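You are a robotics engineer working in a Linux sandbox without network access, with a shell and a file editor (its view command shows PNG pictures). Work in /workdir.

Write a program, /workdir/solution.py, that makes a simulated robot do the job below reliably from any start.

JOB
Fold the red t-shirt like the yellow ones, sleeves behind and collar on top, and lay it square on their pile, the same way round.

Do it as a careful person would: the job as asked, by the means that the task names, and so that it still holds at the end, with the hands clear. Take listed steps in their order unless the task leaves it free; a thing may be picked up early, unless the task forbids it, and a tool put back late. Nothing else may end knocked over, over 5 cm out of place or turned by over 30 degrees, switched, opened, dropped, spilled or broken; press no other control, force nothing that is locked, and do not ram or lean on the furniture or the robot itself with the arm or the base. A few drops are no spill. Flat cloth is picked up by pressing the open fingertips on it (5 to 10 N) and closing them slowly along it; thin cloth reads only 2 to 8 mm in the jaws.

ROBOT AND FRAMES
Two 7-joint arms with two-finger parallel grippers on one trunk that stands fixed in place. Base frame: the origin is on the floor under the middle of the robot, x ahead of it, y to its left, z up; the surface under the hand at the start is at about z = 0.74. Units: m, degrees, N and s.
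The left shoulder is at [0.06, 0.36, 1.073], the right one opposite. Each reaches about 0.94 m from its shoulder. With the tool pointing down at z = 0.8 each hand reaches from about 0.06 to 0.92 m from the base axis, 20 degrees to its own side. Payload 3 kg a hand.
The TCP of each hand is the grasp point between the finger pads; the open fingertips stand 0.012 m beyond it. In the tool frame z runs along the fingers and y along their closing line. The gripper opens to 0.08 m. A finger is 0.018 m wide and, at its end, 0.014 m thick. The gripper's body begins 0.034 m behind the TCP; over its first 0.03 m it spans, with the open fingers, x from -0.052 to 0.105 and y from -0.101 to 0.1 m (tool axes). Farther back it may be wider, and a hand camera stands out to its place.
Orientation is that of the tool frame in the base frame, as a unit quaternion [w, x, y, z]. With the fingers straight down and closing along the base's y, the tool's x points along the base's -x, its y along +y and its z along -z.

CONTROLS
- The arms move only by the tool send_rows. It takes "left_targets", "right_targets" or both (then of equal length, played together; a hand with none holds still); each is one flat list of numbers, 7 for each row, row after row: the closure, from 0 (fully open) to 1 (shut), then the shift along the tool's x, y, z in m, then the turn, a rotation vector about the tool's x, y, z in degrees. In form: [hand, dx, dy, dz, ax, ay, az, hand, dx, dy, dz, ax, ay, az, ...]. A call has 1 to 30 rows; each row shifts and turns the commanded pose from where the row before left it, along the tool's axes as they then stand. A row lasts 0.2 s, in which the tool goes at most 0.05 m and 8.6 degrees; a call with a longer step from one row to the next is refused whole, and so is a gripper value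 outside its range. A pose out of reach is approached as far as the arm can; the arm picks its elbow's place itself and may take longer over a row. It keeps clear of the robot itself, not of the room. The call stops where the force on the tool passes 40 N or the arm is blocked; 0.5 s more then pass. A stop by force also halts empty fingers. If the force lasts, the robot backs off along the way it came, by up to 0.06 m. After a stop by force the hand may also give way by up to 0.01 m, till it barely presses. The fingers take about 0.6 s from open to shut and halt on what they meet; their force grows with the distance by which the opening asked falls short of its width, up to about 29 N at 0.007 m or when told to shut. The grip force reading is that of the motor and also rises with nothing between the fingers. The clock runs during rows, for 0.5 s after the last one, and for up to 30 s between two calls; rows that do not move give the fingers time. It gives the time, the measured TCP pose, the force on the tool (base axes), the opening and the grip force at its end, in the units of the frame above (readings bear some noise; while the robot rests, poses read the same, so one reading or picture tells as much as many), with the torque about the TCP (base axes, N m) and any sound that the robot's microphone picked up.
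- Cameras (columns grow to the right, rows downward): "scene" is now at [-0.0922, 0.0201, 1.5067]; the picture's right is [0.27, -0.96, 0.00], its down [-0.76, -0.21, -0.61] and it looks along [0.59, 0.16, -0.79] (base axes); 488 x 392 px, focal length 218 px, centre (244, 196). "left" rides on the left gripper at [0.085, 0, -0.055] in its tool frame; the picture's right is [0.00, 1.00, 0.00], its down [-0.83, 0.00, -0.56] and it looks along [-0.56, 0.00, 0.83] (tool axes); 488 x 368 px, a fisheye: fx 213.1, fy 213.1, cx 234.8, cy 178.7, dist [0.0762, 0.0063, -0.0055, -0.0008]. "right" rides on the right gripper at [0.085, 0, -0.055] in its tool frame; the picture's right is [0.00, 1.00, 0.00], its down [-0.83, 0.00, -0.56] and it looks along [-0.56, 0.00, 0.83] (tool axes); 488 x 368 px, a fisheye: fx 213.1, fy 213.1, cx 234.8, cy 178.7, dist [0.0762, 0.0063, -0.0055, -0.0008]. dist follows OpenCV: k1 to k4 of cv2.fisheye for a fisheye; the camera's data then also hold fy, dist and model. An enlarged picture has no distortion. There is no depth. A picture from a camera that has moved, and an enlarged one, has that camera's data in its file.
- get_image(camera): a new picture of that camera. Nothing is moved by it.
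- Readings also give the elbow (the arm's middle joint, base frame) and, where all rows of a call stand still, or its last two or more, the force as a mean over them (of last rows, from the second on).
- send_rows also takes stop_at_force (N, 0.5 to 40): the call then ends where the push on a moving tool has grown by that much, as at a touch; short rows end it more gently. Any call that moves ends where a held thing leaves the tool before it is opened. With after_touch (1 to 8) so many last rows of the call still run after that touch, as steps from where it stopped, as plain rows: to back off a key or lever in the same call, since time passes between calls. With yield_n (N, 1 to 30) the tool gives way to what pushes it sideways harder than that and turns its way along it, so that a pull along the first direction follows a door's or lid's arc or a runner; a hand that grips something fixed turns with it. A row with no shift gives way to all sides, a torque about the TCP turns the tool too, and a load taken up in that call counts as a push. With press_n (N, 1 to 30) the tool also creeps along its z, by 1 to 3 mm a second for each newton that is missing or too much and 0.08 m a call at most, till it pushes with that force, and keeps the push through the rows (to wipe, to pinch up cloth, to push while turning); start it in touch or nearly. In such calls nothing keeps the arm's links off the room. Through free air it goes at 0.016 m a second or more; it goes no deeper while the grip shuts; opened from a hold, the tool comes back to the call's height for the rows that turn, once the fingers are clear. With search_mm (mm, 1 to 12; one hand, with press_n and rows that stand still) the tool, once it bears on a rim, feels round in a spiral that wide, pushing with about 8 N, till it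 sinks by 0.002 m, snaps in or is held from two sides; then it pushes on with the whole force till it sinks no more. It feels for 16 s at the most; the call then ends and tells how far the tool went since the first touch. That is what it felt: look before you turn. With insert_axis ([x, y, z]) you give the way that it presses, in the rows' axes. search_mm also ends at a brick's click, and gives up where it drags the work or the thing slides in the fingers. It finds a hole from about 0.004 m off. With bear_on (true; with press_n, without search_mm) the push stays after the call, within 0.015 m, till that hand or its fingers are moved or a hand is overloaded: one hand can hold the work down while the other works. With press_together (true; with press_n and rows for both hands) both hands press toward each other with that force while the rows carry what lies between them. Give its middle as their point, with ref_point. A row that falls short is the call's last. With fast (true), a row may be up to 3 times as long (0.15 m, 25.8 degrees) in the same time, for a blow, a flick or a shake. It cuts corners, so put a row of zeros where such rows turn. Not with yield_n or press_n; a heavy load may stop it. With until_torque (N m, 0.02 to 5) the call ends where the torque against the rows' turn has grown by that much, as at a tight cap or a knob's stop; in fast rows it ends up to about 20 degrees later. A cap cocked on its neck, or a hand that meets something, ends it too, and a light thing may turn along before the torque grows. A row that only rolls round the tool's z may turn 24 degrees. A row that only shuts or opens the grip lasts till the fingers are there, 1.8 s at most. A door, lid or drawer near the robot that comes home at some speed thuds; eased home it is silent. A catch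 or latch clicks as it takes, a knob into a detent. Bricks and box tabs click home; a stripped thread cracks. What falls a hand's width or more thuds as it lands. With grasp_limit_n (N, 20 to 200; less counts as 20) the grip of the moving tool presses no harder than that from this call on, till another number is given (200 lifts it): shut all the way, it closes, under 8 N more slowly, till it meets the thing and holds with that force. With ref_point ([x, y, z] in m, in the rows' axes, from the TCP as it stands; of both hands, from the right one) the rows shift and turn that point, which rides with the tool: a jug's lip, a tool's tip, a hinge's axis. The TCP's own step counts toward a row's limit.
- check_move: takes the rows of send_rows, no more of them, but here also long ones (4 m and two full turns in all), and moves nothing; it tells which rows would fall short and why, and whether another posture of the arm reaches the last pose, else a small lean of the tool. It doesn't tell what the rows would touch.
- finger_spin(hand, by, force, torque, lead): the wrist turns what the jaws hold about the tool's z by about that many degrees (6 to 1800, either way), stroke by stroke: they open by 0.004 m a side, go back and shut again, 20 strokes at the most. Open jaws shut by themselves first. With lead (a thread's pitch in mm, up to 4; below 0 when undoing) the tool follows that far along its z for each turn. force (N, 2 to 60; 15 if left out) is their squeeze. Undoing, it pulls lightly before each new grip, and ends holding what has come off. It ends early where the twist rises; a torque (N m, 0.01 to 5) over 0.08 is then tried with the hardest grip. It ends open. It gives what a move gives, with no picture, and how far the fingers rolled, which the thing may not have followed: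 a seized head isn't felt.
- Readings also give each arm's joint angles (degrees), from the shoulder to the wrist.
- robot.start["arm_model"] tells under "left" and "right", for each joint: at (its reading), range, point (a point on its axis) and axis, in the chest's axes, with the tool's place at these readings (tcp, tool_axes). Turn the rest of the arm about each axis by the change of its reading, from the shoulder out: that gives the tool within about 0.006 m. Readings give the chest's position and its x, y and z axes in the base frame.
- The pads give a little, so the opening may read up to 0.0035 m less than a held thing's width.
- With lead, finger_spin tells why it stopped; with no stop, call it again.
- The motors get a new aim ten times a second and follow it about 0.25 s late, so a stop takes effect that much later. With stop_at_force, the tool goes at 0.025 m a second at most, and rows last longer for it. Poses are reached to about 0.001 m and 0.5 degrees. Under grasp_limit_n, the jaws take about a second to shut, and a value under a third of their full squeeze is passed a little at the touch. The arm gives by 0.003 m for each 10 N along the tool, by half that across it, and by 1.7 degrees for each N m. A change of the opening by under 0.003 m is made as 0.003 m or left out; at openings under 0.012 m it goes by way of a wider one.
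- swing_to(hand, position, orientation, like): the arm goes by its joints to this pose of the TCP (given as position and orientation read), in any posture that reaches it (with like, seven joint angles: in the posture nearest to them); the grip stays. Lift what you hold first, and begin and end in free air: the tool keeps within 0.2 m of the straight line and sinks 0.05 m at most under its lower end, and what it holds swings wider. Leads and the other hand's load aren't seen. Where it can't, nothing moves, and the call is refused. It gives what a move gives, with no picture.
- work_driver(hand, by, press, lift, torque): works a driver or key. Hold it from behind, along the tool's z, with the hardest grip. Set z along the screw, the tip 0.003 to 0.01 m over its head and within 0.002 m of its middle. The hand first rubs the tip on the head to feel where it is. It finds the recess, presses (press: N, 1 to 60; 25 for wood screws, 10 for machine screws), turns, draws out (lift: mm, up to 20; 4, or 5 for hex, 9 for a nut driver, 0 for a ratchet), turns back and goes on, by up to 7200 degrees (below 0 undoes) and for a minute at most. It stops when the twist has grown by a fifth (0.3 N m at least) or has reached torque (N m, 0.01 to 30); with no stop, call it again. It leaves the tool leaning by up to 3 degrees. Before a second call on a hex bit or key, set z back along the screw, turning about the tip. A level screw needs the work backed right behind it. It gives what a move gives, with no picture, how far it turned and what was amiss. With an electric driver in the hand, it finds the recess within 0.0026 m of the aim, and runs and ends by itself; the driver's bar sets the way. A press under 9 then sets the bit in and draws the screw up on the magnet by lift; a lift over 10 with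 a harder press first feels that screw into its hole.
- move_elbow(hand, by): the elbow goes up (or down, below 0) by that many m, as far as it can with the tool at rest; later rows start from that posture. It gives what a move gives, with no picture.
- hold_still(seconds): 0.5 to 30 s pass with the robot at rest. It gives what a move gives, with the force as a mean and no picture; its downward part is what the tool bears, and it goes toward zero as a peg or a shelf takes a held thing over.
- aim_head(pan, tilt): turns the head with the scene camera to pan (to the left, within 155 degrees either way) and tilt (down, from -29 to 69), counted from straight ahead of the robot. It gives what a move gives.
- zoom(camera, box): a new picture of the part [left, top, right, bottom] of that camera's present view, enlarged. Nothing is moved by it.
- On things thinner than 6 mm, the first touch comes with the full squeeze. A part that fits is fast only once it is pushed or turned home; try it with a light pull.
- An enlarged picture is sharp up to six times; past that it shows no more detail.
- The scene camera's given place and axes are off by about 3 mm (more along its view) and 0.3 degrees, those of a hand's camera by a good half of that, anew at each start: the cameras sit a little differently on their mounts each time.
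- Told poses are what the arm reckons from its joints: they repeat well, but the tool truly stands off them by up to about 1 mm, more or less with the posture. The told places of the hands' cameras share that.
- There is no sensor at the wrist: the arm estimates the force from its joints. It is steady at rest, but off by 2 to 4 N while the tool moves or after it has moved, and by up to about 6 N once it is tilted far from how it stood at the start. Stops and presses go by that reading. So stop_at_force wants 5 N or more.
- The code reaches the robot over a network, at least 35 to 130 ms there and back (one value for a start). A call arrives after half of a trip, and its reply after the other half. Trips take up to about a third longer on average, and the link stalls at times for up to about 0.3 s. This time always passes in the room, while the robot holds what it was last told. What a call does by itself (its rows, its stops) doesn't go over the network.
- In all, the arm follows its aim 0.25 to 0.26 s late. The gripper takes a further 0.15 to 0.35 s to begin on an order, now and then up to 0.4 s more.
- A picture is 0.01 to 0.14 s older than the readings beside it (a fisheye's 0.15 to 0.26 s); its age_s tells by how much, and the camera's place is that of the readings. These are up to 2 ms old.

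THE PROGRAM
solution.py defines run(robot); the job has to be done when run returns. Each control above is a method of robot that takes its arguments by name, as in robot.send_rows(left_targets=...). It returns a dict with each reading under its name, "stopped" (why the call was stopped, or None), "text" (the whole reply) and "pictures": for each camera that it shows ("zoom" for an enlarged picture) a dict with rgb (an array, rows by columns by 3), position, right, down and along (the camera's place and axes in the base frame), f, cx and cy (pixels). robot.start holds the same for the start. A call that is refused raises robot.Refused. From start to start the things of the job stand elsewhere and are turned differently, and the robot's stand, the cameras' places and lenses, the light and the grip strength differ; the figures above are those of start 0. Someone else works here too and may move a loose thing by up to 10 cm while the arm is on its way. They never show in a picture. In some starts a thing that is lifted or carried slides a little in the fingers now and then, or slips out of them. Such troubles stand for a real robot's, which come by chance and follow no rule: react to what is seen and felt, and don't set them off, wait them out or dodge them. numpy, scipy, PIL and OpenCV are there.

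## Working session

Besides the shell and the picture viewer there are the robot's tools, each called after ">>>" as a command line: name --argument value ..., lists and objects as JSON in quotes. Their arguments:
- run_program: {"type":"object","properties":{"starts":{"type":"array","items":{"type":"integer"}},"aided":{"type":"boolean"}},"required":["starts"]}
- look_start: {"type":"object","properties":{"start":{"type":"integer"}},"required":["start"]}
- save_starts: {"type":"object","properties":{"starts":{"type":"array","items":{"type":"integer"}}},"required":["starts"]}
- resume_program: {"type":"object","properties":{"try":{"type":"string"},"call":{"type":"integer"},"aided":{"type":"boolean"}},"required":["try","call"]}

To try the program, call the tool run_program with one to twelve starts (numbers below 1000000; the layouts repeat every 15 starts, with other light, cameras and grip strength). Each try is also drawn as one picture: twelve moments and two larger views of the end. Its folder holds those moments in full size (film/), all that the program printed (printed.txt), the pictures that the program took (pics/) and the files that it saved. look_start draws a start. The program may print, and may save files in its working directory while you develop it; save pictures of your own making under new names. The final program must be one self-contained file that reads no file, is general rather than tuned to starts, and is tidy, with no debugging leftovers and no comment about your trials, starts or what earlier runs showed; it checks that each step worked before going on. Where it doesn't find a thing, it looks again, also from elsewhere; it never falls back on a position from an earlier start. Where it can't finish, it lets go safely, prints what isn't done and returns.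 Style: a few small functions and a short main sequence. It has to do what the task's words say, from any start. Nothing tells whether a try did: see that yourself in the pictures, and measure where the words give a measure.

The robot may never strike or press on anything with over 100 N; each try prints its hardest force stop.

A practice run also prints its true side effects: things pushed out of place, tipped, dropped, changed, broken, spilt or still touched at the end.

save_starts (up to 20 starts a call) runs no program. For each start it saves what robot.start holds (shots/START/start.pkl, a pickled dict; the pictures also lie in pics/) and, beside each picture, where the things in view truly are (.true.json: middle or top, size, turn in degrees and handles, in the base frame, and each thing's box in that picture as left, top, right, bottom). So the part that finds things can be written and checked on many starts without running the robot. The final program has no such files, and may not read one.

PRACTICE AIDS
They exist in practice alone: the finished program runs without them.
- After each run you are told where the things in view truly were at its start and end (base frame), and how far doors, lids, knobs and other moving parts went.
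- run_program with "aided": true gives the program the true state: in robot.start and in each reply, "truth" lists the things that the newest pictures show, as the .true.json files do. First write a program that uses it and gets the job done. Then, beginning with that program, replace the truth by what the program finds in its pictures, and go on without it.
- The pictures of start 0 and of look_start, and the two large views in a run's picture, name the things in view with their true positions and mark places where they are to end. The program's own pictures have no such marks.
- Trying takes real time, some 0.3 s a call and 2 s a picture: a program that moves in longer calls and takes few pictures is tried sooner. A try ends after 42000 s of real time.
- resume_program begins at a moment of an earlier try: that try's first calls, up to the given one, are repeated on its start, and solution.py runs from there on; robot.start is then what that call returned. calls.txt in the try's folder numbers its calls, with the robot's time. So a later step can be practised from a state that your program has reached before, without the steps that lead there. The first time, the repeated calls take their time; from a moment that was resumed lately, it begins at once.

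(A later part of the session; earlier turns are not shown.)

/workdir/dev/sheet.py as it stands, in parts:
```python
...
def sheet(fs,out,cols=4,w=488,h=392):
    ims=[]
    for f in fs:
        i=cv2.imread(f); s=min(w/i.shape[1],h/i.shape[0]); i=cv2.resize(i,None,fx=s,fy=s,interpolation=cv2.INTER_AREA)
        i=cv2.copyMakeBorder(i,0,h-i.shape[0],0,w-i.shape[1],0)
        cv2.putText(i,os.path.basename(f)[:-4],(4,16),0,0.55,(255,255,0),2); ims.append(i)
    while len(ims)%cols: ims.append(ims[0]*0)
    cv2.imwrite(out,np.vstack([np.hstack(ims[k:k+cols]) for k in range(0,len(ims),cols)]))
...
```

```bash
cd /workdir; cat dev/e4.py; cat dev/fake.py
```

```text
def c_of(w): return 1 - w / 0.08
def park(A, mid):
    y = np.clip(mid[1], -0.1, 0.1); sg = {'left': 1, 'right': -1}
    way = {h: [(at((0.48, y + sg[h] * 0.27), 0.27), ori(0), None)] for h in HANDS}
    if A.pos('left')[1] - A.pos('right')[1] < 0.12:
        m = (A.pos('left')[1] + A.pos('right')[1]) / 2
        for h in HANDS: way[h].insert(0, (at((A.pos(h)[0], m + sg[h] * 0.12), 0.18), None, None))
    A.move(way, step=0.048)
def pinch(robot, A, shape, grips, w, gap, thick=0.003, press=7, lean=None, dip=0, colour='red'):
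    """grips: hand -> (edge point, outward angle, tool yaw)"""
    R = {h: Rot.from_rotvec(unit(g[1] + 90) * dip, degrees=True) * ori(g[2], lean[h] if lean else (0, 0, 0)) for h, g in grips.items()}
    mid = {h: g[0] + u2(g[1]) * (gap - w / 2 + 0.012 * np.sin(np.radians(dip))) for h, g in grips.items()}
    A.move({h: [(at(mid[h], 0.10), R[h], c_of(w)), (at(mid[h], 0.045 + thick), R[h], None), (None, None, None)] for h in grips}, step=0.048)
    shift = {}
    for h in grips:
        shift[h], fit = local_shift(robot.get_image(camera=h)['pictures'][h], shape.pts, grips[h][0], thick, colour=colour)
        say('shift', h, shift[h], round(float(fit), 3)); mid[h] = mid[h] + shift[h]
    A.move({h: [(at(mid[h], 0.025 + thick), R[h], None), (at(mid[h], 0.016 + thick), R[h], None)] for h in grips})
    ws = list(np.linspace(w, 0.010, int(np.ceil((w - 0.01) / 0.0065)) + 1)[1:]) + [0.0]
    ws = [w] * 4 + ws + [0.0] * 3
    lag = [w] + ws[:-1]
    paths = {h: [(A.pos(h) - unit(grips[h][1]) * (w - max(b, 0.004)) / 2, A.rot(h), c_of(a)) for a, b in zip(ws, lag)] for h in grips}
    A.play(paths, press_n=press); A.log('pinched')
    A.base = {h: A.pos(h) for h in grips}
    return shift
def let_go(A, dirs, w, sweep, rise):
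    A.play({h: [(A.pos(h), A.rot(h), c_of(w))] * 2 + [(A.pos(h) + (unit(d) * sweep + Z * rise) * t, A.rot(h), c_of(w)) for t in (.25, .5, .75, 1) if sweep] + [(A.pos(h) + unit(d) * sweep + Z * (rise + z), A.rot(h), c_of(w)) for z in (0.03, 0.07, 0.11)] for h, d in dirs.items()})
    A.log('released')
def fold_side(robot, A, S, s, hw, f, var):
    gap, w, end_h, opening, sweep, rise, tilt = var
    far, near = ('left', 'right') if s > 0 else ('right', 'left')
    v_side = np.median([S.side(s, S.u0 + d) for d in (0.03, 0.06, 0.09, 0.12, 0.15, 0.18)])
    v_mid = v_side - s * hw
    hem = S.end(-1, v_side - s * 0.02)
    tip = S.pts[np.argmax(s * S.v + 0.2 * S.u)]
    out = s * (S.v - v_side) > 0.015
    low = S.pts[out][np.argmax((0.3 * s * S.v - S.u)[out])]
    d = low - tip; normal = np.degrees(np.arctan2(d[1], d[0])) - s * 90
    a = (normal - (S.yaw + s * 90) + 180) % 360 - 180
    edge = {far: (tip + 0.36 * d, a), near: (S.xy(hem + 0.016, S.side(s, hem + 0.02)), 0)}
    shift = pinch(robot, A, S, {h: (e, S.yaw + s * 90 + a, S.yaw + a) for h, (e, a) in edge.items()}, w, gap)
    extra = {far: 0.016, near: 0.006}
    def arc(h, t):
        p = A.base[h][:2]; r = s * ((p - shift[h]) @ S.V - v_mid) - f - extra[h]
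        return at(p + s * S.V * r * (np.cos(t) - 1), 0.016 + (end_h - 0.016) * t / np.pi + 0.75 * r * np.sin(t)), ori(S.yaw + edge[h][1] * np.cos(t), unit(S.yaw) * s * tilt * (t / np.pi) ** 2), 1.0
    ts = np.linspace(0, np.pi, 13)[1:]
    A.move({h: [arc(h, t) for t in ts[:3]] for h in HANDS})
    A.move({h: [arc(h, t) for t in ts[3:]] for h in HANDS}); A.log('down')
    robot.zoom(camera=near, box=[135, 130, 335, 290])
    let_go(A, {h: S.yaw - s * 90 - edge[h][1] for h in HANDS}, opening, sweep, rise)
def fold_half(robot, A, S, var):
    gap, w, dip, end_h, opening, sweep, rise, tilt = var
    v = {'left': S.side(1, S.u1 - 0.04) - 0.02, 'right': S.side(-1, S.u1 - 0.04) + 0.02}
    sg = {'left': 1, 'right': -1}
    grips = {h: (S.xy(S.end(1, v[h]), v[h]), S.yaw, S.yaw - 90 * sg[h]) for h in HANDS}
    lean = {h: -unit(S.yaw) * sg[h] * 5 for h in HANDS}
    shift = pinch(robot, A, S, grips, w, gap, thick=0.005, lean=lean, dip=dip)
    for h in HANDS: robot.zoom(camera=h, box=[135, 130, 335, 290])
    hem = np.median([S.end(-1, x) for x in np.linspace(v['right'], v['left'], 7)])
    pull = max(0.0, min(0.12, 0.76 - max(A.pos(h)[0] for h in HANDS)))
    def arc(h, t):
        p = A.base[h][:2]; r = ((p - shift[h]) @ S.U - (hem + 0.035)) / 2
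        k = t / np.pi
        R = Rot.from_rotvec(unit(S.yaw + 90) * (dip * (1 - k) - tilt * k * k), degrees=True) * ori(grips[h][2], lean[h])
        return at(p + S.U * (pull + r * (np.cos(t) - 1)), 0.028 + (end_h - 0.028) * k + 0.72 * r * np.sin(t)), R, 1.0
    ts = np.linspace(0, np.pi, 19)
    A.move({h: [(A.pos(h) + 0.01 * Z, None, None)] + [arc(h, t) for t in ts[:11]] for h in HANDS}, step=0.035); A.log('mid'); say('pull', pull); robot.get_image(camera='left')
    A.move({h: [arc(h, t) for t in ts[11:]] for h in HANDS}); A.log('down'); robot.get_image(camera='left')
    let_go(A, {h: S.yaw + 180 for h in HANDS}, opening, sweep, rise)
def spin(robot, A, B, to, to_yaw, press):
    h = 'right'; turn = (to_yaw - B.yaw) % 360 - 360
    yaw0 = (B.yaw - 90) % 180
    if yaw0 + turn < -70: yaw0 += 180
    say('spin', yaw0, turn)
    A.move({h: [(at(B.mid, 0.12), ori(min(yaw0, 100)), 0.0), (at(B.mid, 0.10), ori(yaw0), 0.0), (at(B.mid, 0.032), ori(yaw0), 0.0)]}, step=0.048)
    A.move({h: [(at(B.mid, 0.012), None, None)]}, step=0.004, stop_at_force=5); A.log('touch')
    p = A.pos(h); n = 27
    A.play({h: [(p, A.rot(h), 0.0)] * 3 + [(p + np.r_[to - B.mid, 0] * t, ori(yaw0 + turn * t), 0.0) for t in np.arange(1, n + 1) / n]}, press_n=press); A.log('spun')
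    A.move({h: [(A.pos(h) + 0.12 * Z, None, None)]})
def carry(robot, A, B, where, pile, pile_yaw, w, gap, dip, lift, sweep):
    h = 'right'; a, b = where; H = 0.044
    hl, hb = (B.u1 - B.u0) / 2, (B.v1 - B.v0) / 2
    rel = np.degrees(np.arctan2(b * hb, a * hl)); out = B.yaw + rel
    d = B.pts - B.mid; band = abs(d @ u2(out + 90)) < 0.005
    r = (d[band] @ u2(out)).max(); edge = B.mid + r * u2(out)
    out = (out + 180) % 360 - 180; out2 = pile_yaw + rel
    turn = (out2 - out + 270) % 360 - 270
    yaw0 = out + 90
    say('carry', rel, out, out2, yaw0, turn, 'size', 2 * hl, 2 * hb)
    A.move({h: [(at(edge, 0.15), ori(np.clip(yaw0, -100, 100)), None)]}, step=0.048)
    shift = pinch(robot, A, B, {h: (edge, out, yaw0)}, w, gap, thick=0.008, press=9, dip=dip, colour='bundle')[h]
    robot.get_image(camera=h)
    p0 = A.pos(h)[:2]; r0 = (p0 - shift - B.mid) @ u2(out); z0 = A.pos(h)[2] - TABLE
    end = pile + u2(out2) * r0; entry = pile - u2(out2) * (r + 0.02)
    k = 0.6 * np.linalg.norm(entry - p0) if abs(turn) > 60 else 0.33 * np.linalg.norm(entry - p0)
    t = np.linspace(0, 1, 200)[:, None]
    for k in k * np.linspace(1, 0.2, 9):
        path = (1 - t) ** 3 * p0 + 3 * t * (1 - t) ** 2 * (p0 + k * u2(out)) + 3 * t * t * (1 - t) * (entry - k * u2(out2)) + t ** 3 * entry
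        if np.linalg.norm(path - [0.06, -0.36], axis=1).max() < 0.77: break
    path = np.vstack([path, np.linspace(entry, end, 100)[1:]])
    s = np.r_[0, np.cumsum(np.linalg.norm(np.diff(path, axis=0), axis=1))]
    c = p0 - 0.11 * u2(out); head = []
    for p in path:
        e = (p - c) / np.linalg.norm(p - c); c = p - 0.11 * e; head.append(np.arctan2(e[1], e[0]))
    head = np.degrees(np.unwrap(head)); head += out - head[0]
    say('residual', head[-1] - out - turn); head += (out + turn - head[-1]) * (s / s[-1]) ** 2
    se = s[199]
    z = np.interp(s, [0, 0.03, max(se - 0.15, 0.031), max(se - 0.05, 0.032), se + 0.06, se + 0.13, s[-1] + 1e-6 if s[-1] > se + 0.13 else se + 0.14], [z0, z0 + 0.012, z0 + 0.012, lift, lift, H + z0 + 0.012, H + z0 + 0.004])
    idx = np.searchsorted(s, np.linspace(0, s[-1], int(s[-1] / 0.02) + 2)[1:] - 1e-9)
    way = [(at(path[i], z[i]), Rot.from_rotvec(unit(head[i] + 90) * dip, degrees=True) * ori(head[i] + 90), None) for i in idx]
    i1, i2 = np.searchsorted(s[idx], [se - 0.01, se + 0.11]); cam = robot.start['pictures']['scene']
    A.move({h: way[:i1]}); A.log('entry'); zoom_at(robot, cam, at(entry, 0.04), 0.22)
    A.move({h: way[i1:i2]}); zoom_at(robot, cam, at(entry, 0.04), 0.22)
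    A.move({h: way[i2:]}); A.log('laid'); robot.get_image(camera=h)
    let_go(A, {h: out2}, 0.03, sweep, 0.01)
    A.move({h: [(at(pile, 0.28), ori(np.clip(yaw0 + turn, -80, 80)), 0.0), (at(pile, 0.28), ori(0, (0, 25, 0)), 0.0)]}, step=0.048)
    robot.zoom(camera=h, box=[130, 110, 340, 280])
    A.move({h: [(at((0.6, -0.1), 0.35), ori(0), 0.0)]}, step=0.048)
    zoom_at(robot, cam, at(pile, 0.05), 0.14)
SV = [(-0.005, 0.028, 0.034, 0.02, 0.035, 0.0, 0), (-0.005, 0.028, 0.030, 0.02, 0.035, 0.025, 0), (-0.005, 0.028, 0.030, 0.03, 0.0, 0.0, 0),
      (-0.005, 0.028, 0.042, 0.012, 0.035, 0.0, 0), (-0.005, 0.022, 0.034, 0.02, 0.035, 0.01, 0), (-0.005, 0.028, 0.034, 0.015, 0.035, 0.015, 20)]
HV = [(-0.004, 0.03, 5, 0.045, 0.02, 0.05, 0, 0), (-0.004, 0.03, 5, 0.045, 0.015, 0.05, 0, 25), (0.004, 0.036, 7, 0.045, 0.02, 0.05, 0, 0), (-0.004, 0.03, 5, 0.038, 0.02, 0.05, 0, 12)]
XS = [0.537, 0.494, 0.553, 0.502, 0.522, 0.526, 0.565, 0.547, 0.505, 0.536, 0.539, 0.506, 0.599, 0.479, 0.52]
PLAN = {6: (0, 3, 0, 'fold'), 12: (1, 4, 1, 'fold'), 4: (2, 5, 2, 'fold'), 10: (3, 0, 3, 'fold'),
        0: (4, 1, 0, 'corner'), 2: (5, 2, 1, 'corner'), 8: (0, 4, 2, 'corner'), 14: (1, 5, 3, 'corner'),
        1: (2, 3, 0, 'spin'), 3: (3, 1, 1, 'spin'), 5: (4, 2, 2, 'spin'), 7: (5, 0, 3, 'spin')}
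def run(robot):
    A = Arms(robot)
    T = robot.start['truth']; n = XS.index(red(T)['centre'][0]); s1, s2, hv, how = PLAN[n]
    S = Shape(find(robot, 'red'), 0)
    hw = np.median([S.side(1, S.u0 + d) - S.side(-1, S.u0 + d) for d in (0.05, 0.1, 0.15)]) / 2
    for s, var in ((1, s1), (-1, s2)):
        fold_side(robot, A, S, s, hw, 0.09, SV[var])
        park(A, S.mid); S = Shape(find(robot, 'red'), S.yaw)
        say('widths', var, np.array([S.side(1, S.u0 + d) - S.side(-1, S.u0 + d) for d in (0.02, 0.1, 0.2, 0.3, 0.39)]), 'len', round(S.u1 - S.u0, 3))
    fold_half(robot, A, S, HV[hv])
    park(A, S.mid); B = Shape(hull(find(robot, 'red', 0.008)), S.yaw + 180)
    Y = [t for t in robot.get_image(camera='scene')['truth'] if 'yellow' in t['name']]; Y = max(Y, key=lambda t: t['centre'][2])
    pile, pile_yaw = np.array(Y['centre'][:2]), Y['yaw'] + 90
    if how == 'spin':
        spin(robot, A, B, pile + u2(pile_yaw + 90) * 0.33 + u2(pile_yaw) * 0.02, pile_yaw, 4 if n < 4 else 7)
        A.move({'right': [(at((0.48, -0.4), 0.27), ori(0), None)]}, step=0.048)
        B = Shape(hull(find(robot, 'red', 0.008)), pile_yaw)
    carry(robot, A, B, {'fold': (-1, 0), 'corner': (-1, -1), 'spin': (0, -1)}[how], pile, pile_yaw, 0.05, 0.006, 5, 0.085 if how == 'corner' else 0.105, 0.045)
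"""Kinematic stand-in: checks row limits and the program's flow on drawn outlines."""
import sys,pickle,json,os,copy,numpy as np,cv2
from scipy.spatial.transform import Rotation as Rot
def u2(d): return np.array([np.cos(np.radians(d)),np.sin(np.radians(d))])
HALF=[(0,.1665),(.26,.1665),(.247,.203),(.337,.256),(.432,.068),(.447,.053),(.43,0)]
FOLD=[(0,.09),(.425,.09),(.432,.068),(.447,.053),(.43,0)]
def both(l,r): return np.array(l+[(u,-v) for u,v in r[::-1]])
class Fake:
    class Refused(Exception): pass
    def __init__(s,i,up=False):
        s.start=pickle.load(open(f'/workdir/shots/{i}/start.pkl','rb'))
        s.T=json.load(open(f'/workdir/shots/{i}/pics/000_scene.true.json'))['things']; s.start['truth']=s.T
        c=np.array(s.T[0]['own_corners']); s.o=(c[0]+c[1])[:2]/2; d=np.array(s.T[0]['neck'][:2])-s.o; s.yaw=np.degrees(np.arctan2(d[1],d[0]))
        s.r={k:v for k,v in s.start.items() if k not in('pictures','arm_model')}; s.stage=0; s.t=0; s.up=up; s.calls=0; s.moved=None
        s.P={h:np.array(s.r[h+'_position']) for h in('left','right')}
        s.R={h:Rot.from_quat(np.roll(s.r[h+'_orientation'],-1)) for h in s.P}; s.c={h:0 for h in s.P}; s.trace=[]
        s.start['pictures']={n:s.render(s.cam(n)) for n in ('scene','left','right')}
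    def polys(s):
        M=np.array([u2(s.yaw),u2(s.yaw+90)]); Y=s.T[1]; MY=np.array([u2(Y['yaw']+90),u2(Y['yaw']+180)])
        b=both([(-.115,.09),(.092,.09),(.098,.068),(.113,.053),(.096,0)],[(-.115,.09),(.092,.09),(.098,.068),(.113,.053),(.096,0)])
        out=[(b@MY+Y['centre'][:2],0.775,(190,152,62))]
        st=s.stage
        if st<3: p=[both(HALF,HALF),both(FOLD,HALF),both(FOLD,FOLD)][st]@M+s.o; z=0.743
        elif st==3: p=(-b+(0.16,0))@M+s.o if s.moved is None else b@MY+s.moved; z=0.748
        else: p=b@MY+Y['centre'][:2]; z=0.79
        return out+[(p,z,(160,62,52))]
    def cam(s,n):
        c={k:v for k,v in s.start['pictures'][n].items()}
        if n!='scene':
            R=s.R[n]; c.update(position=s.P[n]+R.apply([0.085,0,-0.055]),right=R.apply([0,1,0]),down=R.apply([-0.827,0,-0.562]),along=R.apply([-0.562,0,0.827]))
        return c
    def render(s,c):
        h,w=c['rgb'].shape[:2]; X,Y=np.meshgrid(np.arange(w),np.arange(h)); x=(X-c['cx'])/c['f']; y=(Y-c['cy'])/c['f']; z=np.ones_like(x)
        if 'dist' in c:
            td=np.hypot(x,y)+1e-9; th=td.copy(); k=c['dist']
            for _ in range(8): th=np.minimum(td/(1+k[0]*th**2+k[1]*th**4+k[2]*th**6+k[3]*th**8),1.5)
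            x,y,z=x/td*np.sin(th),y/td*np.sin(th),np.cos(th)
        D=x[...,None]*c['right']+y[...,None]*c['down']+z[...,None]*c['along']; im=np.empty((h,w,3),np.uint8); im[:]=(170,126,78)
        for p,zz,col in s.polys():
            t=(zz-c['position'][2])/np.minimum(D[...,2],-1e-3); W=c['position'][:2]+t[...,None]*D[...,:2]
            g=np.zeros((2000,2000),np.uint8); cv2.fillPoly(g,[np.round((p+1)*1000).astype(np.int32)],1)
            m=cv2.remap(g,((W[...,0]+1)*1000).astype(np.float32),((W[...,1]+1)*1000).astype(np.float32),cv2.INTER_NEAREST)>0
            im[m]=col
        c['rgb']=im; return c
    def reply(s,**k):
        s.calls+=1
        for h in s.P:
            s.r[h+'_position']=list(s.P[h]); s.r[h+'_orientation']=list(np.roll(s.R[h].as_quat(),1)); s.r[h+'_width']=max(0.08*(1-s.c[h]),0.003); s.r[h+'_grip_force']=25.0*(s.c[h]>0.99)
        s.r['time']=round(s.t,1); return {**s.r,'pictures':{},'truth':s.T,**k}
    def get_image(s,camera): return s.reply(pictures={camera:s.render(s.cam(camera))})
    def zoom(s,camera,box):
        c=s.cam(camera); c.pop('dist',None); k=min(488/(box[2]-box[0]),392/(box[3]-box[1])); assert k>0
        c.update(f=c['f']*k,cx=(c['cx']-(box[0]+box[2])/2)*k+244,cy=(c['cy']-(box[1]+box[3])/2)*k+196,rgb=np.zeros((392,488,3)))
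        return s.reply(pictures={'zoom':s.render(c)})
    def hold_still(s,seconds): s.t+=seconds; return s.reply()
    def aim_head(s,pan,tilt): return s.reply()
    def send_rows(s,left_targets=None,right_targets=None,fast=False,**kw):
        rows={h:np.reshape(t,(-1,7)) for h,t in(('left',left_targets),('right',right_targets)) if t is not None}
        n={len(r) for r in rows.values()}; assert len(n)==1; n=n.pop(); assert 1<=n<=30; opened=False
        for i in range(n):
            for h,r in rows.items():
                c,d,a=r[i,0],r[i,1:4],r[i,4:]; k=3 if fast else 1
                assert 0<=c<=1,c; assert np.linalg.norm(d)<=0.05*k,(h,i,d); assert np.linalg.norm(a)<=8.6*k,(h,i,a)
                s.P[h]=s.P[h]+s.R[h].apply(d); s.R[h]=s.R[h]*Rot.from_rotvec(a,degrees=True)
                opened|=s.c[h]>0.99 and c<0.99; s.c[h]=c
            s.t+=0.2; s.trace.append((s.t,{h:(s.P[h].copy(),s.R[h]) for h in s.P}))
        if kw.get('press_n') and s.c['right']==0 and s.stage==3: s.moved=s.P['right'][:2].copy()
        s.stage+=opened; s.t+=0.6; return s.reply()
if __name__=='__main__':
    os.chdir('/tmp'); src=open('/workdir/solution.py').read()
    for a in sys.argv[1:]:
        open('log.txt','w').close(); g={}; exec(src,g); r=Fake(int(a.rstrip('u')),a.endswith('u')); g['run'](r)
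        print('==',a,'time',round(r.t),'calls',r.calls,'stage',r.stage); print(''.join(l for l in open('log.txt') if l[0] not in ' ['))
```

```bash
cd /workdir; python3 - <<'E'
s=open('dev/e4.py').read()
s=s.replace("""    yaw0 = (B.yaw - 90) % 180
    if yaw0 + turn < -70: yaw0 += 180
""","""    yaw0 = B.yaw % 360 - 40
""")
open('dev/e4.py','w').write(s)
E
cat dev/lib.py dev/see.py dev/e4.py > solution.py; python3 dev/fake.py 1 3 5 7 6 0
```

```text
== 1 time 85 calls 66 stage 4
shift left [0. 0.] 0.991
shift right [0. 0.] 0.993
widths 2 [0.2577 0.2575 0.2577 0.3256 0.2518] len 0.448
shift right [0. 0.] 0.993
shift left [0. 0.] 0.995
widths 3 [0.1816 0.1812 0.1815 0.181  0.181 ] len 0.447
shift left [0.    0.001] 0.987
shift right [-0.001 -0.002] 0.992
pull 0.08615849340879178
spin 131.76551226101003 -155.76551226101003
carry -90.0 -74.05616117475057 -74.0 15.94383882524943 0.05616117475057081 size 0.2280194167132424 0.1810465544915627
shift right [0.002 0.001] 0.993
residual -1.2507431604015125

== 3 time 87 calls 66 stage 4
shift left [0. 0.] 0.992
shift right [0. 0.] 0.989
widths 3 [0.2577 0.2576 0.2567 0.3281 0.2475] len 0.447
shift right [0. 0.] 0.994
shift left [0. 0.] 0.993
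widths 1 [0.1805 0.1807 0.1819 0.1811 0.181 ] len 0.448
shift left [0.    0.001] 0.987
shift right [ 0.    -0.001] 0.988
pull 0.07810137748691404
spin 148.3266872688349 -178.3266872688349
carry -90.0 -80.06646238732147 -80.0 9.933537612678535 0.06646238732145093 size 0.22755762124829615 0.18098109695332834
shift right [0.002 0.001] 0.998
residual -1.243729210086002

== 5 time 84 calls 66 stage 4
shift left [-0.001 -0.001] 0.993
shift right [0. 0.] 0.993
widths 4 [0.2578 0.2572 0.2571 0.3258 0.2509] len 0.447
shift right [-0.002  0.001] 0.992
shift left [0. 0.] 0.99
widths 2 [0.1818 0.1813 0.181  0.1804 0.1803] len 0.449
shift left [0.001 0.001] 0.988
shift right [ 0.    -0.002] 0.987
pull 0.05610126593098452
spin 145.01680062392674 -175.01680062392674
carry -90.0 -80.06453942528537 -80.0 9.935460574714625 0.06453942528537482 size 0.22769286632609786 0.18101998241985348
shift right [0.002 0.001] 0.998
residual -1.2482238174740985

== 7 time 88 calls 66 stage 4
shift left [0. 0.] 0.991
shift right [0. 0.] 0.991
widths 5 [0.2571 0.2571 0.2579 0.3264 0.2534] len 0.448
shift right [-0.001  0.   ] 0.994
shift left [0. 0.] 0.989
widths 0 [0.1808 0.1812 0.1812 0.1804 0.1808] len 0.448
shift left [-0.001  0.001] 0.987
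shift right [ 0.    -0.002] 0.987
pull 0.029159114043154966
spin 163.3071158164341 -179.3071158164341
carry -90.0 -65.98839227158254 -66.0 24.01160772841746 -0.011607728417459384 size 0.22867307555228272 0.18162381825062082
shift right [-0.002  0.   ] 0.995
residual -1.005567762324489

== 6 time 79 calls 60 stage 4
shift left [-0.001 -0.001] 0.991
shift right [0. 0.] 0.989
widths 0 [0.2575 0.2576 0.2575 0.3262 0.251 ] len 0.448
shift right [0. 0.] 0.993
shift left [0. 0.] 0.99
widths 3 [0.1811 0.1807 0.1817 0.1805 0.1802] len 0.448
shift left [0.    0.002] 0.988
shift right [ 0.    -0.002] 0.986
pull 0.016247441547296737
carry 180.0 7.238396300519071 192.0 97.23839630051907 -175.23839630051907 size 0.2286374721252924 0.18136935098471468
shift right [ 0.    -0.004] 0.998
residual 3.9174568254428266

== 0 time 79 calls 60 stage 4
shift left [-0.001 -0.001] 0.992
shift right [0. 0.] 0.992
widths 4 [0.2568 0.2566 0.257  0.3257 0.2512] len 0.447
shift right [0. 0.] 0.995
shift left [0. 0.] 0.989
widths 1 [0.18   0.1801 0.1802 0.1797 0.1805] len 0.448
shift left [0.    0.001] 0.991
shift right [ 0.    -0.002] 0.988
pull 0.04324059942451486
carry -141.44900759981365 45.73207839674086 -156.44900759981365 135.73207839674086 -202.18108599655451 size 0.22773404764761257 0.1814789947289026
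shift right [-0.001  0.   ] 0.989
residual 5.273900777333324
```

>>> run_program --starts '[6,12,4,10,0,2,8,14,1,3,5,7]' --aided true

```text
start 6: the program ran to its end; ended at 93 s after 60 calls; force stops 0; side effects: none; picture: runs/007_start6/film.png
truly, at the start (base frame, m): small red t-shirt middle [0.565, 0.046, 0.742], its own corners (two of the hem, then the upper outer ends) [[0.357, -0.149, 0.742], [0.314, 0.182, 0.742], [0.647, 0.311, 0.743], [0.711, -0.19, 0.743]], the middle of its top edge [0.766, 0.072, 0.742], 100% lying open; folded yellow t-shirt middle [0.403, -0.434, 0.771], turned -78.0 degrees; folded yellow t-shirt middle [0.413, -0.422, 0.75], turned -80.0 degrees
truly, at the end (base frame, m): small red t-shirt middle [0.393, -0.439, 0.793], its own corners (two of the hem, then the upper outer ends) [[0.507, -0.38, 0.792], [0.513, -0.449, 0.794], [0.401, -0.405, 0.792], [0.368, -0.487, 0.791]], the middle of its top edge [0.486, -0.418, 0.801], 28% lying open

start 12: the program ran to its end; ended at 89 s after 59 calls; force stops 0; side effects: none; picture: runs/007_start12/film.png
truly, at the start (base frame, m): small red t-shirt middle [0.599, 0.054, 0.742], its own corners (two of the hem, then the upper outer ends) [[0.374, -0.12, 0.742], [0.362, 0.212, 0.742], [0.705, 0.31, 0.743], [0.722, -0.194, 0.743]], the middle of its top edge [0.802, 0.061, 0.742], 100% lying open; folded yellow t-shirt middle [0.431, -0.438, 0.771], turned -79.0 degrees; folded yellow t-shirt middle [0.442, -0.425, 0.75], turned -81.0 degrees
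truly, at the end (base frame, m): small red t-shirt middle [0.594, 0.05, 0.747], its own corners (two of the hem, then the upper outer ends) [[0.406, -0.101, 0.743], [0.371, 0.113, 0.753], [0.702, -0.001, 0.748], [0.705, 0.091, 0.757]], the middle of its top edge [0.795, 0.059, 0.742], 58% lying open

start 4: the program ran to its end; ended at 96 s after 60 calls; force stops 0; side effects: none; picture: runs/007_start4/film.png
truly, at the start (base frame, m): small red t-shirt middle [0.522, 0.0, 0.742], its own corners (two of the hem, then the upper outer ends) [[0.264, -0.121, 0.742], [0.325, 0.206, 0.742], [0.681, 0.227, 0.743], [0.589, -0.269, 0.743]], the middle of its top edge [0.721, -0.037, 0.742], 100% lying open; folded yellow t-shirt middle [0.432, -0.544, 0.771], turned -83.0 degrees; folded yellow t-shirt middle [0.443, -0.534, 0.75], turned -86.0 degrees
truly, at the end (base frame, m): small red t-shirt middle [0.43, -0.545, 0.793], its own corners (two of the hem, then the upper outer ends) [[0.566, -0.492, 0.779], [0.563, -0.552, 0.792], [0.402, -0.523, 0.811], [0.468, -0.565, 0.79]], the middle of its top edge [0.428, -0.613, 0.811], 28% lying open

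start 10: the program ran to its end; ended at 94 s after 60 calls; force stops 0; side effects: none; picture: runs/007_start10/film.png
truly, at the start (base frame, m): small red t-shirt middle [0.539, -0.004, 0.742], its own corners (two of the hem, then the upper outer ends) [[0.301, -0.16, 0.742], [0.315, 0.172, 0.742], [0.665, 0.243, 0.743], [0.643, -0.261, 0.743]], the middle of its top edge [0.742, -0.013, 0.742], 100% lying open; folded yellow t-shirt middle [0.395, -0.374, 0.771], turned -108.0 degrees; folded yellow t-shirt middle [0.404, -0.372, 0.75], turned -111.0 degrees
truly, at the end (base frame, m): small red t-shirt middle [0.396, -0.366, 0.797], its own corners (two of the hem, then the upper outer ends) [[0.499, -0.404, 0.806], [0.499, -0.408, 0.791], [0.417, -0.332, 0.799], [0.365, -0.346, 0.797]], the middle of its top edge [0.486, -0.394, 0.813], 25% lying open

start 0: the program ran to its end; ended at 89 s after 60 calls; force stops 0; side effects: none; picture: runs/007_start0/film.png
truly, at the start (base frame, m): small red t-shirt middle [0.537, 0.089, 0.742], its own corners (two of the hem, then the upper outer ends) [[0.328, -0.105, 0.742], [0.287, 0.225, 0.742], [0.62, 0.354, 0.743], [0.682, -0.147, 0.743]], the middle of its top edge [0.738, 0.114, 0.742], 100% lying open; folded yellow t-shirt middle [0.556, -0.37, 0.771], turned -105.0 degrees; folded yellow t-shirt middle [0.566, -0.37, 0.75], turned -107.0 degrees
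truly, at the end (base frame, m): small red t-shirt middle [0.553, -0.333, 0.788], its own corners (two of the hem, then the upper outer ends) [[0.681, -0.298, 0.795], [0.623, -0.468, 0.783], [0.555, -0.311, 0.787], [0.576, -0.295, 0.788]], the middle of its top edge [0.644, -0.366, 0.79], 29% lying open; folded yellow t-shirt middle [0.556, -0.37, 0.771], turned -105.0 degrees; folded yellow t-shirt middle [0.566, -0.37, 0.75], turned -107.0 degrees

start 2: the program crashed; ended at 71 s after 53 calls; force stops 0; side effects: none; picture: runs/007_start2/film.png
truly, at the start (base frame, m): small red t-shirt middle [0.553, -0.068, 0.742], its own corners (two of the hem, then the upper outer ends) [[0.325, -0.238, 0.742], [0.319, 0.095, 0.742], [0.663, 0.187, 0.743], [0.672, -0.318, 0.743]], the middle of its top edge [0.756, -0.064, 0.742], 100% lying open; folded yellow t-shirt middle [0.497, -0.513, 0.771], turned -85.0 degrees; folded yellow t-shirt middle [0.509, -0.505, 0.75], turned -87.0 degrees
truly, at the end (base frame, m): small red t-shirt middle [0.472, -0.077, 0.754], its own corners (two of the hem, then the upper outer ends) [[0.387, -0.224, 0.742], [0.352, -0.038, 0.759], [0.46, -0.12, 0.758], [0.503, -0.099, 0.746]], the middle of its top edge [0.376, -0.077, 0.746], 31% lying open; folded yellow t-shirt middle [0.509, -0.505, 0.75], turned -87.0 degrees; folded yellow t-shirt middle [0.497, -0.513, 0.771], turned -85.0 degrees
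Traceback (most recent call last):
  File "solution.py", line 281, in run
    carry(robot, A, B, {'fold': (-1, 0), 'corner': (-1, -1), 'spin': (0, -1)}[how], pile, pile_yaw, 0.05, 0.006, 5, 0.085 if how == 'corner' else 0.105, 0.045)
    ~~~~~^^^^^^^^^^^^^^^^^^^^^^^^^^^^^^^^^^^^^^^^^^^^^^^^^^^^^^^^^^^^^^^^^^^^^^^^^^^^^^^^^^^^^^^^^^^^^^^^^^^^^^^^^^^^^^^^^^^^^^^^^^^^^^^^^^^^^^^^^^^^^^^^^^^^^^
  File "solution.py", line 251, in carry
    A.move({h: way[i2:]}); A.log('laid'); robot.get_image(camera=h)
    ~~~~~~^^^^^^^^^^^^^^^
  File "solution.py", line 47, in move
    return s.play(paths, **kw)
           ~~~~~~^^^^^^^^^^^^^
  File "solution.py", line 33, in play
    for h in paths: s.grip[h] = paths[h][-1][2]
                                ~~~~~~~~^^^^
IndexError: list index out of range

start 8: the program ran to its end; ended at 92 s after 60 calls; force stops 0; side effects: none; picture: runs/007_start8/film.png
truly, at the start (base frame, m): small red t-shirt middle [0.505, 0.008, 0.742], its own corners (two of the hem, then the upper outer ends) [[0.294, -0.184, 0.742], [0.256, 0.147, 0.742], [0.591, 0.272, 0.743], [0.648, -0.23, 0.743]], the middle of its top edge [0.707, 0.031, 0.742], 100% lying open; folded yellow t-shirt middle [0.409, -0.464, 0.771], turned -65.0 degrees; folded yellow t-shirt middle [0.416, -0.459, 0.75], turned -67.0 degrees
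truly, at the end (base frame, m): small red t-shirt middle [0.392, -0.459, 0.794], its own corners (two of the hem, then the upper outer ends) [[0.503, -0.369, 0.793], [0.518, -0.411, 0.793], [0.357, -0.436, 0.818], [0.382, -0.458, 0.789]], the middle of its top edge [0.418, -0.519, 0.807], 29% lying open

start 14: the program ran to its end; ended at 96 s after 60 calls; force stops 0; side effects: none; picture: runs/007_start14/film.png
truly, at the start (base frame, m): small red t-shirt middle [0.52, 0.033, 0.742], its own corners (two of the hem, then the upper outer ends) [[0.283, -0.126, 0.742], [0.294, 0.207, 0.742], [0.643, 0.282, 0.743], [0.627, -0.223, 0.743]], the middle of its top edge [0.723, 0.027, 0.742], 100% lying open; folded yellow t-shirt middle [0.565, -0.439, 0.771], turned -111.0 degrees; folded yellow t-shirt middle [0.574, -0.435, 0.75], turned -114.0 degrees
truly, at the end (base frame, m): small red t-shirt middle [0.557, -0.435, 0.794], its own corners (two of the hem, then the upper outer ends) [[0.688, -0.424, 0.796], [0.666, -0.481, 0.793], [0.571, -0.392, 0.805], [0.583, -0.409, 0.788]], the middle of its top edge [0.637, -0.452, 0.787], 29% lying open

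start 1: the program ran to its end; ended at 97 s after 66 calls; force stops 0; side effects: none; picture: runs/007_start1/film.png
truly, at the start (base frame, m): small red t-shirt middle [0.494, 0.025, 0.742], its own corners (two of the hem, then the upper outer ends) [[0.241, -0.106, 0.742], [0.289, 0.223, 0.742], [0.644, 0.258, 0.743], [0.571, -0.241, 0.743]], the middle of its top edge [0.695, -0.004, 0.742], 100% lying open; folded yellow t-shirt middle [0.403, -0.41, 0.771], turned -74.0 degrees; folded yellow t-shirt middle [0.413, -0.398, 0.75], turned -77.0 degrees
truly, at the end (base frame, m): small red t-shirt middle [0.386, -0.399, 0.791], its own corners (two of the hem, then the upper outer ends) [[0.474, -0.345, 0.791], [0.478, -0.403, 0.794], [0.413, -0.364, 0.792], [0.386, -0.418, 0.787]], the middle of its top edge [0.496, -0.381, 0.785], 27% lying open

start 3: the program ran to its end; ended at 104 s after 66 calls; force stops 0; side effects: none; picture: runs/007_start3/film.png
truly, at the start (base frame, m): small red t-shirt middle [0.502, 0.029, 0.742], its own corners (two of the hem, then the upper outer ends) [[0.297, -0.17, 0.742], [0.249, 0.16, 0.742], [0.579, 0.295, 0.743], [0.653, -0.204, 0.743]], the middle of its top edge [0.703, 0.059, 0.742], 100% lying open; folded yellow t-shirt middle [0.521, -0.341, 0.771], turned -80.0 degrees; folded yellow t-shirt middle [0.532, -0.329, 0.75], turned -82.0 degrees
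truly, at the end (base frame, m): small red t-shirt middle [0.507, -0.336, 0.795], its own corners (two of the hem, then the upper outer ends) [[0.481, -0.223, 0.755], [0.644, -0.269, 0.748], [0.455, -0.321, 0.81], [0.475, -0.361, 0.81]], the middle of its top edge [0.523, -0.252, 0.789], 28% lying open; folded yellow t-shirt middle [0.521, -0.341, 0.771], turned -80.0 degrees; folded yellow t-shirt middle [0.532, -0.329, 0.75], turned -82.0 degrees
truly, parts that move: small spray bottle trigger turns from 0 (shut) to 20 (open) degrees: -0 at the start, -0 to -0 on the way, -0 at the end

start 5: the program ran to its end; ended at 92 s after 66 calls; force stops 1, the hardest at 40 N; side effects: none; picture: runs/007_start5/film.png
truly, at the start (base frame, m): small red t-shirt middle [0.526, -0.022, 0.742], its own corners (two of the hem, then the upper outer ends) [[0.31, -0.209, 0.742], [0.281, 0.123, 0.742], [0.618, 0.239, 0.743], [0.663, -0.263, 0.743]], the middle of its top edge [0.728, -0.004, 0.742], 100% lying open; folded yellow t-shirt middle [0.569, -0.475, 0.771], turned -80.0 degrees; folded yellow t-shirt middle [0.58, -0.463, 0.75], turned -83.0 degrees
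truly, at the end (base frame, m): small red t-shirt middle [0.568, -0.446, 0.776], its own corners (two of the hem, then the upper outer ends) [[0.481, -0.269, 0.757], [0.664, -0.245, 0.743], [0.73, -0.45, 0.741], [0.584, -0.585, 0.804]], the middle of its top edge [0.609, -0.635, 0.742], 52% lying open

start 7: the program ran to its end; ended at 114 s after 66 calls; force stops 2, the hardest at 49 N; side effects: none; picture: runs/007_start7/film.png
truly, at the start (base frame, m): small red t-shirt middle [0.547, -0.022, 0.742], its own corners (two of the hem, then the upper outer ends) [[0.4, -0.267, 0.742], [0.268, 0.038, 0.742], [0.552, 0.255, 0.743], [0.752, -0.208, 0.743]], the middle of its top edge [0.733, 0.058, 0.742], 100% lying open; folded yellow t-shirt middle [0.44, -0.491, 0.771], turned -66.0 degrees; folded yellow t-shirt middle [0.447, -0.485, 0.75], turned -68.0 degrees
truly, at the end (base frame, m): small red t-shirt middle [0.444, -0.503, 0.789], its own corners (two of the hem, then the upper outer ends) [[0.514, -0.34, 0.744], [0.542, -0.478, 0.783], [0.456, -0.519, 0.786], [0.267, -0.483, 0.744]], the middle of its top edge [0.506, -0.555, 0.813], 36% lying open
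```

```bash
cd /workdir; ls runs/007_start6 runs/007_start6/pics runs/007_start6/film; cat dev/sheet.py; for s in 6 12 4 10 0 2 8 14 1 3 5 7; do echo == $s; grep -v '^ ' runs/007_start$s/log.txt | grep -v '^\[' | tr '\n' ';'; echo; done
```

```text
runs/007_start6:
calls.txt
film
film.png
log.txt
pics
printed.txt
solution.py

runs/007_start6/film:
00_0s.png
01_8s.png
02_15s.png
03_25s.png
04_32s.png
05_41s.png
06_49s.png
07_59s.png
08_59s.png
09_76s.png
10_85s.png
11_93s.png

runs/007_start6/pics:
000_left.json
000_left.png
000_right.json
000_right.png
000_scene.json
000_scene.png
001_scene.json
001_scene.png
002_zoom.json
002_zoom.png
004_left.json
004_left.png
005_right.json
005_right.png
011_zoom.json
011_zoom.png
015_scene.json
015_scene.png
016_zoom.json
016_zoom.png
018_right.json
018_right.png
019_left.json
019_left.png
025_zoom.json
025_zoom.png
029_scene.json
029_scene.png
030_zoom.json
030_zoom.png
032_left.json
032_left.png
033_right.json
033_right.png
037_zoom.json
037_zoom.png
038_zoom.json
038_zoom.png
041_left.json
041_left.png
043_left.json
043_left.png
047_scene.json
047_scene.png
048_zoom.json
048_zoom.png
049_scene.json
049_scene.png
052_right.json
052_right.png
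056_right.json
056_right.png
060_zoom.json
060_zoom.png
062_zoom.json
062_zoom.png
064_right.json
064_right.png
068_zoom.json
068_zoom.png
071_zoom.json
071_zoom.png
import cv2,glob,sys,numpy as np,os
def sheet(fs,out,cols=4,w=488,h=392):
    ims=[]
    for f in fs:
        i=cv2.imread(f); s=min(w/i.shape[1],h/i.shape[0]); i=cv2.resize(i,None,fx=s,fy=s,interpolation=cv2.INTER_AREA)
        i=cv2.copyMakeBorder(i,0,h-i.shape[0],0,w-i.shape[1],0)
        cv2.putText(i,os.path.basename(f)[:-4],(4,16),0,0.55,(255,255,0),2); ims.append(i)
    while len(ims)%cols: ims.append(ims[0]*0)
    cv2.imwrite(out,np.vstack([np.hstack(ims[k:k+cols]) for k in range(0,len(ims),cols)]))
if __name__=='__main__':
    d=sys.argv[1]; cols=int(sys.argv[2]); pats=sys.argv[3:] or ['*']
    fs=[f for p in pats for f in sorted(glob.glob(f'{d}/pics/{p}.png')) if not os.path.basename(f).startswith('000')]
    sheet(fs,'view/a.png',cols); print(len(fs))
== 6
shift left [0.007 0.004] 0.989;shift right [0.004 0.004] 0.989;widths 0 [0.2496 0.2536 0.2564 0.3296 0.262 ] len 0.441;shift right [0.008 0.   ] 0.993;shift left [ 0.003 -0.001] 0.99;widths 3 [0.1812 0.1848 0.1866 0.183  0.1809] len 0.44;shift left [0.01 0.  ] 0.958;shift right [0.012 0.006] 0.957;pull 0.018199999999999994;carry 180.0 7.224808538055868 192.0 97.22480853805587 -175.22480853805587 size 0.22367574080500713 0.19054640696715863;shift right [-0.004 -0.002] 0.845;residual 4.520782947220312;
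== 12
shift left [0.009 0.005] 0.99;shift right [0.001 0.007] 0.994;widths 1 [0.262  0.2622 0.259  0.3282 0.269 ] len 0.442;shift right [0.003 0.004] 0.99;shift left [0.003 0.   ] 0.995;widths 4 [0.2255 0.2083 0.1902 0.1852 0.1752] len 0.439;shift left [ 0.007 -0.001] 0.961;shift right [0.005 0.004] 0.97;pull 0.00039999999999995595;carry 180.0 1.153598581385495 191.0 91.1535985813855 -170.1535985813855 size 0.43713932195562677 0.24201135462880174;shift right [ 0.   -0.01] 0.94;residual 1.615999351821955;
== 4
shift left [-0.001 -0.001] 0.992;shift right [-0.006 -0.003] 0.991;widths 2 [0.2484 0.2517 0.256  0.3298 0.2772] len 0.451;shift right [-0.005 -0.007] 0.992;shift left [-0.008  0.   ] 0.989;widths 5 [0.1752 0.181  0.1861 0.1852 0.1816] len 0.449;shift left [-0.005 -0.002] 0.948;shift right [-0.003 -0.005] 0.957;pull 0.05700000000000005;carry 180.0 -10.829910875937344 187.0 79.17008912406266 -162.17008912406266 size 0.2429251619977288 0.1889644736094092;shift right [-0.01   0.005] 0.8;residual 3.821252771799948;
== 10
shift left [-0.001 -0.002] 0.995;shift right [0.003 0.   ] 0.99;widths 3 [0.2502 0.2515 0.2534 0.3233 0.2734] len 0.449;shift right [-0.002  0.   ] 0.992;shift left [0.001 0.001] 0.991;widths 0 [0.1733 0.1731 0.1743 0.1742 0.1759] len 0.447;shift left [ 0.    -0.003] 0.954;shift right [0.004 0.004] 0.941;pull 0.048699999999999966;carry 180.0 -1.2530175896641822 162.0 88.74698241033582 -196.74698241033582 size 0.23173197031899578 0.19608433902151023;shift right [-0.011  0.002] 0.855;residual 7.802857466539649;
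== 0
shift left [0.002 0.008] 0.991;shift right [-0.001  0.006] 0.993;widths 4 [0.3087 0.2884 0.261  0.3224 0.2739] len 0.447;shift right [0.002 0.008] 0.994;shift left [0.003 0.006] 0.99;widths 1 [0.2335 0.2128 0.1909 0.1844 0.1806] len 0.446;shift left [0.002 0.007] 0.959;shift right [0.004 0.01 ] 0.944;pull 0.05259999999999998;carry -133.1219421759508 49.813560090951455 -148.1219421759508 139.81356009095146 -197.93550226690226 size 0.231132207927927 0.2468037454259009;shift right [-0.008  0.01 ] 0.973;residual 6.592222217107718;
== 2
shift left [ 0.    -0.001] 0.994;shift right [-0.003 -0.001] 0.992;widths 5 [0.2472 0.253  0.2572 0.3291 0.265 ] len 0.445;shift right [-0.001 -0.003] 0.994;shift left [ 0.    -0.005] 0.99;widths 2 [0.2193 0.204  0.1894 0.1844 0.1831] len 0.442;shift left [ 0.002 -0.001] 0.958;shift right [ 0.008 -0.003] 0.955;pull 0.03259999999999996;carry -135.17886679963527 49.40891795230985 -130.17886679963527 139.40891795230985 -179.58778475194512 size 0.23521293509188973 0.23374891838607664;shift right [-0.017  0.   ] 0.161;residual 23.30410079730072;
== 8
shift left [0.    0.003] 0.993;shift right [-0.004 -0.004] 0.992;widths 0 [0.2487 0.2508 0.2534 0.3274 0.2703] len 0.449;shift right [-0.001 -0.006] 0.994;shift left [-0.003 -0.001] 0.99;widths 4 [0.1727 0.1778 0.182  0.1803 0.1724] len 0.447;shift left [-0.002 -0.003] 0.959;shift right [-0.002 -0.003] 0.96;pull 0.07250000000000001;carry -143.1746027341368 41.9465447205842 -118.17460273413681 131.9465447205842 -160.121147454721 size 0.2498946361857613 0.18711789159161424;shift right [-0.01   0.001] 0.96;residual 0.8165553160796151;
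== 14
shift left [-0.005  0.008] 0.995;shift right [-0.009  0.005] 0.989;widths 1 [0.2492 0.2513 0.2562 0.33   0.2783] len 0.451;shift right [ 0.    -0.004] 0.994;shift left [-0.01   0.004] 0.991;widths 5 [0.1782 0.1861 0.1543 0.1873 0.1843] len 0.449;shift left [-0.012  0.003] 0.952;shift right [-0.007  0.009] 0.963;pull 0.0675;carry -142.5686599722388 35.66178283863954 -163.5686599722388 125.66178283863954 -199.23044281087834 size 0.2526940595381337 0.19341830518775716;shift right [-0.025 -0.014] 0.935;residual 5.943996765797436;
== 1
shift left [-0.001  0.004] 0.992;shift right [-0.003  0.003] 0.988;widths 2 [0.2439 0.2513 0.2557 0.3287 0.2691] len 0.447;shift right [-0.001 -0.002] 0.993;shift left [-0.004  0.   ] 0.99;widths 3 [0.1737 0.1856 0.187  0.1819 0.1779] len 0.446;shift left [-0.006  0.   ] 0.943;shift right [-0.002  0.   ] 0.962;pull 0.0928;spin 135.0889250005509 -159.0889250005509;carry -90.0 -67.65587000054698 -74.0 22.344129999453017 -6.344129999453003 size 0.224803920473677 0.19413538119547105;shift right [-0.004  0.006] 0.993;residual -2.3963240591077124;
== 3
shift left [ 0.004 -0.005] 0.99;shift right [-0.001 -0.003] 0.992;widths 3 [0.3015 0.2905 0.2586 0.3257 0.2656] len 0.444;shift right [ 0.001 -0.002] 0.994;shift left [ 0.001 -0.004] 0.989;widths 1 [0.2287 0.2185 0.1879 0.1817 0.1755] len 0.441;shift left [ 0.006 -0.002] 0.954;shift right [ 0.005 -0.005] 0.936;pull 0.08699999999999997;spin 146.79689210363833 -176.79689210363833;carry -90.0 -114.54012109956336 -80.0 -24.540121099563365 34.54012109956335 size 0.24140538753520974 0.22099336405461;shift right [ 0.004 -0.002] 0.695;residual 0.8953983917577091;
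== 5
shift left [0.002 0.005] 0.992;shift right [0.001 0.001] 0.993;widths 4 [0.3228 0.325  0.3256 0.4712 0.3438] len 0.443;shift right [ 0.005 -0.001] 0.992;shift left [ 0.003 -0.002] 0.991;widths 2 [0.2522 0.2559 0.2566 0.3228 0.2597] len 0.442;shift left [0.01  0.006] 0.991;shift right [0.01  0.003] 0.955;pull 0.05469999999999997;spin 143.80456172370924 -173.80456172370924;carry -90.0 -122.33874016794236 -80.0 -32.33874016794236 42.338740167942376 size 0.26308030782860814 0.42717724013407926;shift right [-0.003  0.011] 0.93;residual 0.011940355013109638;
== 7
shift left [ 0.004 -0.006] 0.992;shift right [ 0.003 -0.002] 0.99;widths 5 [0.2629 0.2589 0.2579 0.325  0.2726] len 0.448;shift right [ 0.004 -0.002] 0.982;shift left [ 0.004 -0.002] 0.985;widths 0 [0.265  0.2612 0.2571 0.3257 0.2642] len 0.446;shift left [ 0.005 -0.005] 0.962;shift right [ 0.006 -0.003] 0.992;pull 0.037900000000000045;spin 154.1148708166031 -172.1148708166031;carry -90.0 -45.147377431008294 -68.0 44.852622568991706 -22.852622568991706 size 0.28613946349508507 0.2834488404997517;shift right [0.002 0.008] 0.949;residual -0.9879767771931114;
```

```bash
cd /workdir; python3 - <<'E'
import sys,glob; sys.path.insert(0,'dev')
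from sheet import sheet
fs=[]
for s in [6,4,10,0,8,14,1,3]:
    z=sorted(glob.glob(f'runs/007_start{s}/pics/*_zoom.png'))
    fs.append(z[-2])
sheet(fs,'view/a.png',4)
fs=[]
for s in [6,12,4,10,0,2,8,14,1,3,5,7]:
    z=sorted(glob.glob(f'runs/007_start{s}/pics/04[6-9]_zoom.png'))
    fs.append(z[0])
sheet(fs,'view/b.png',4)
E
```

```text
(no output)
```

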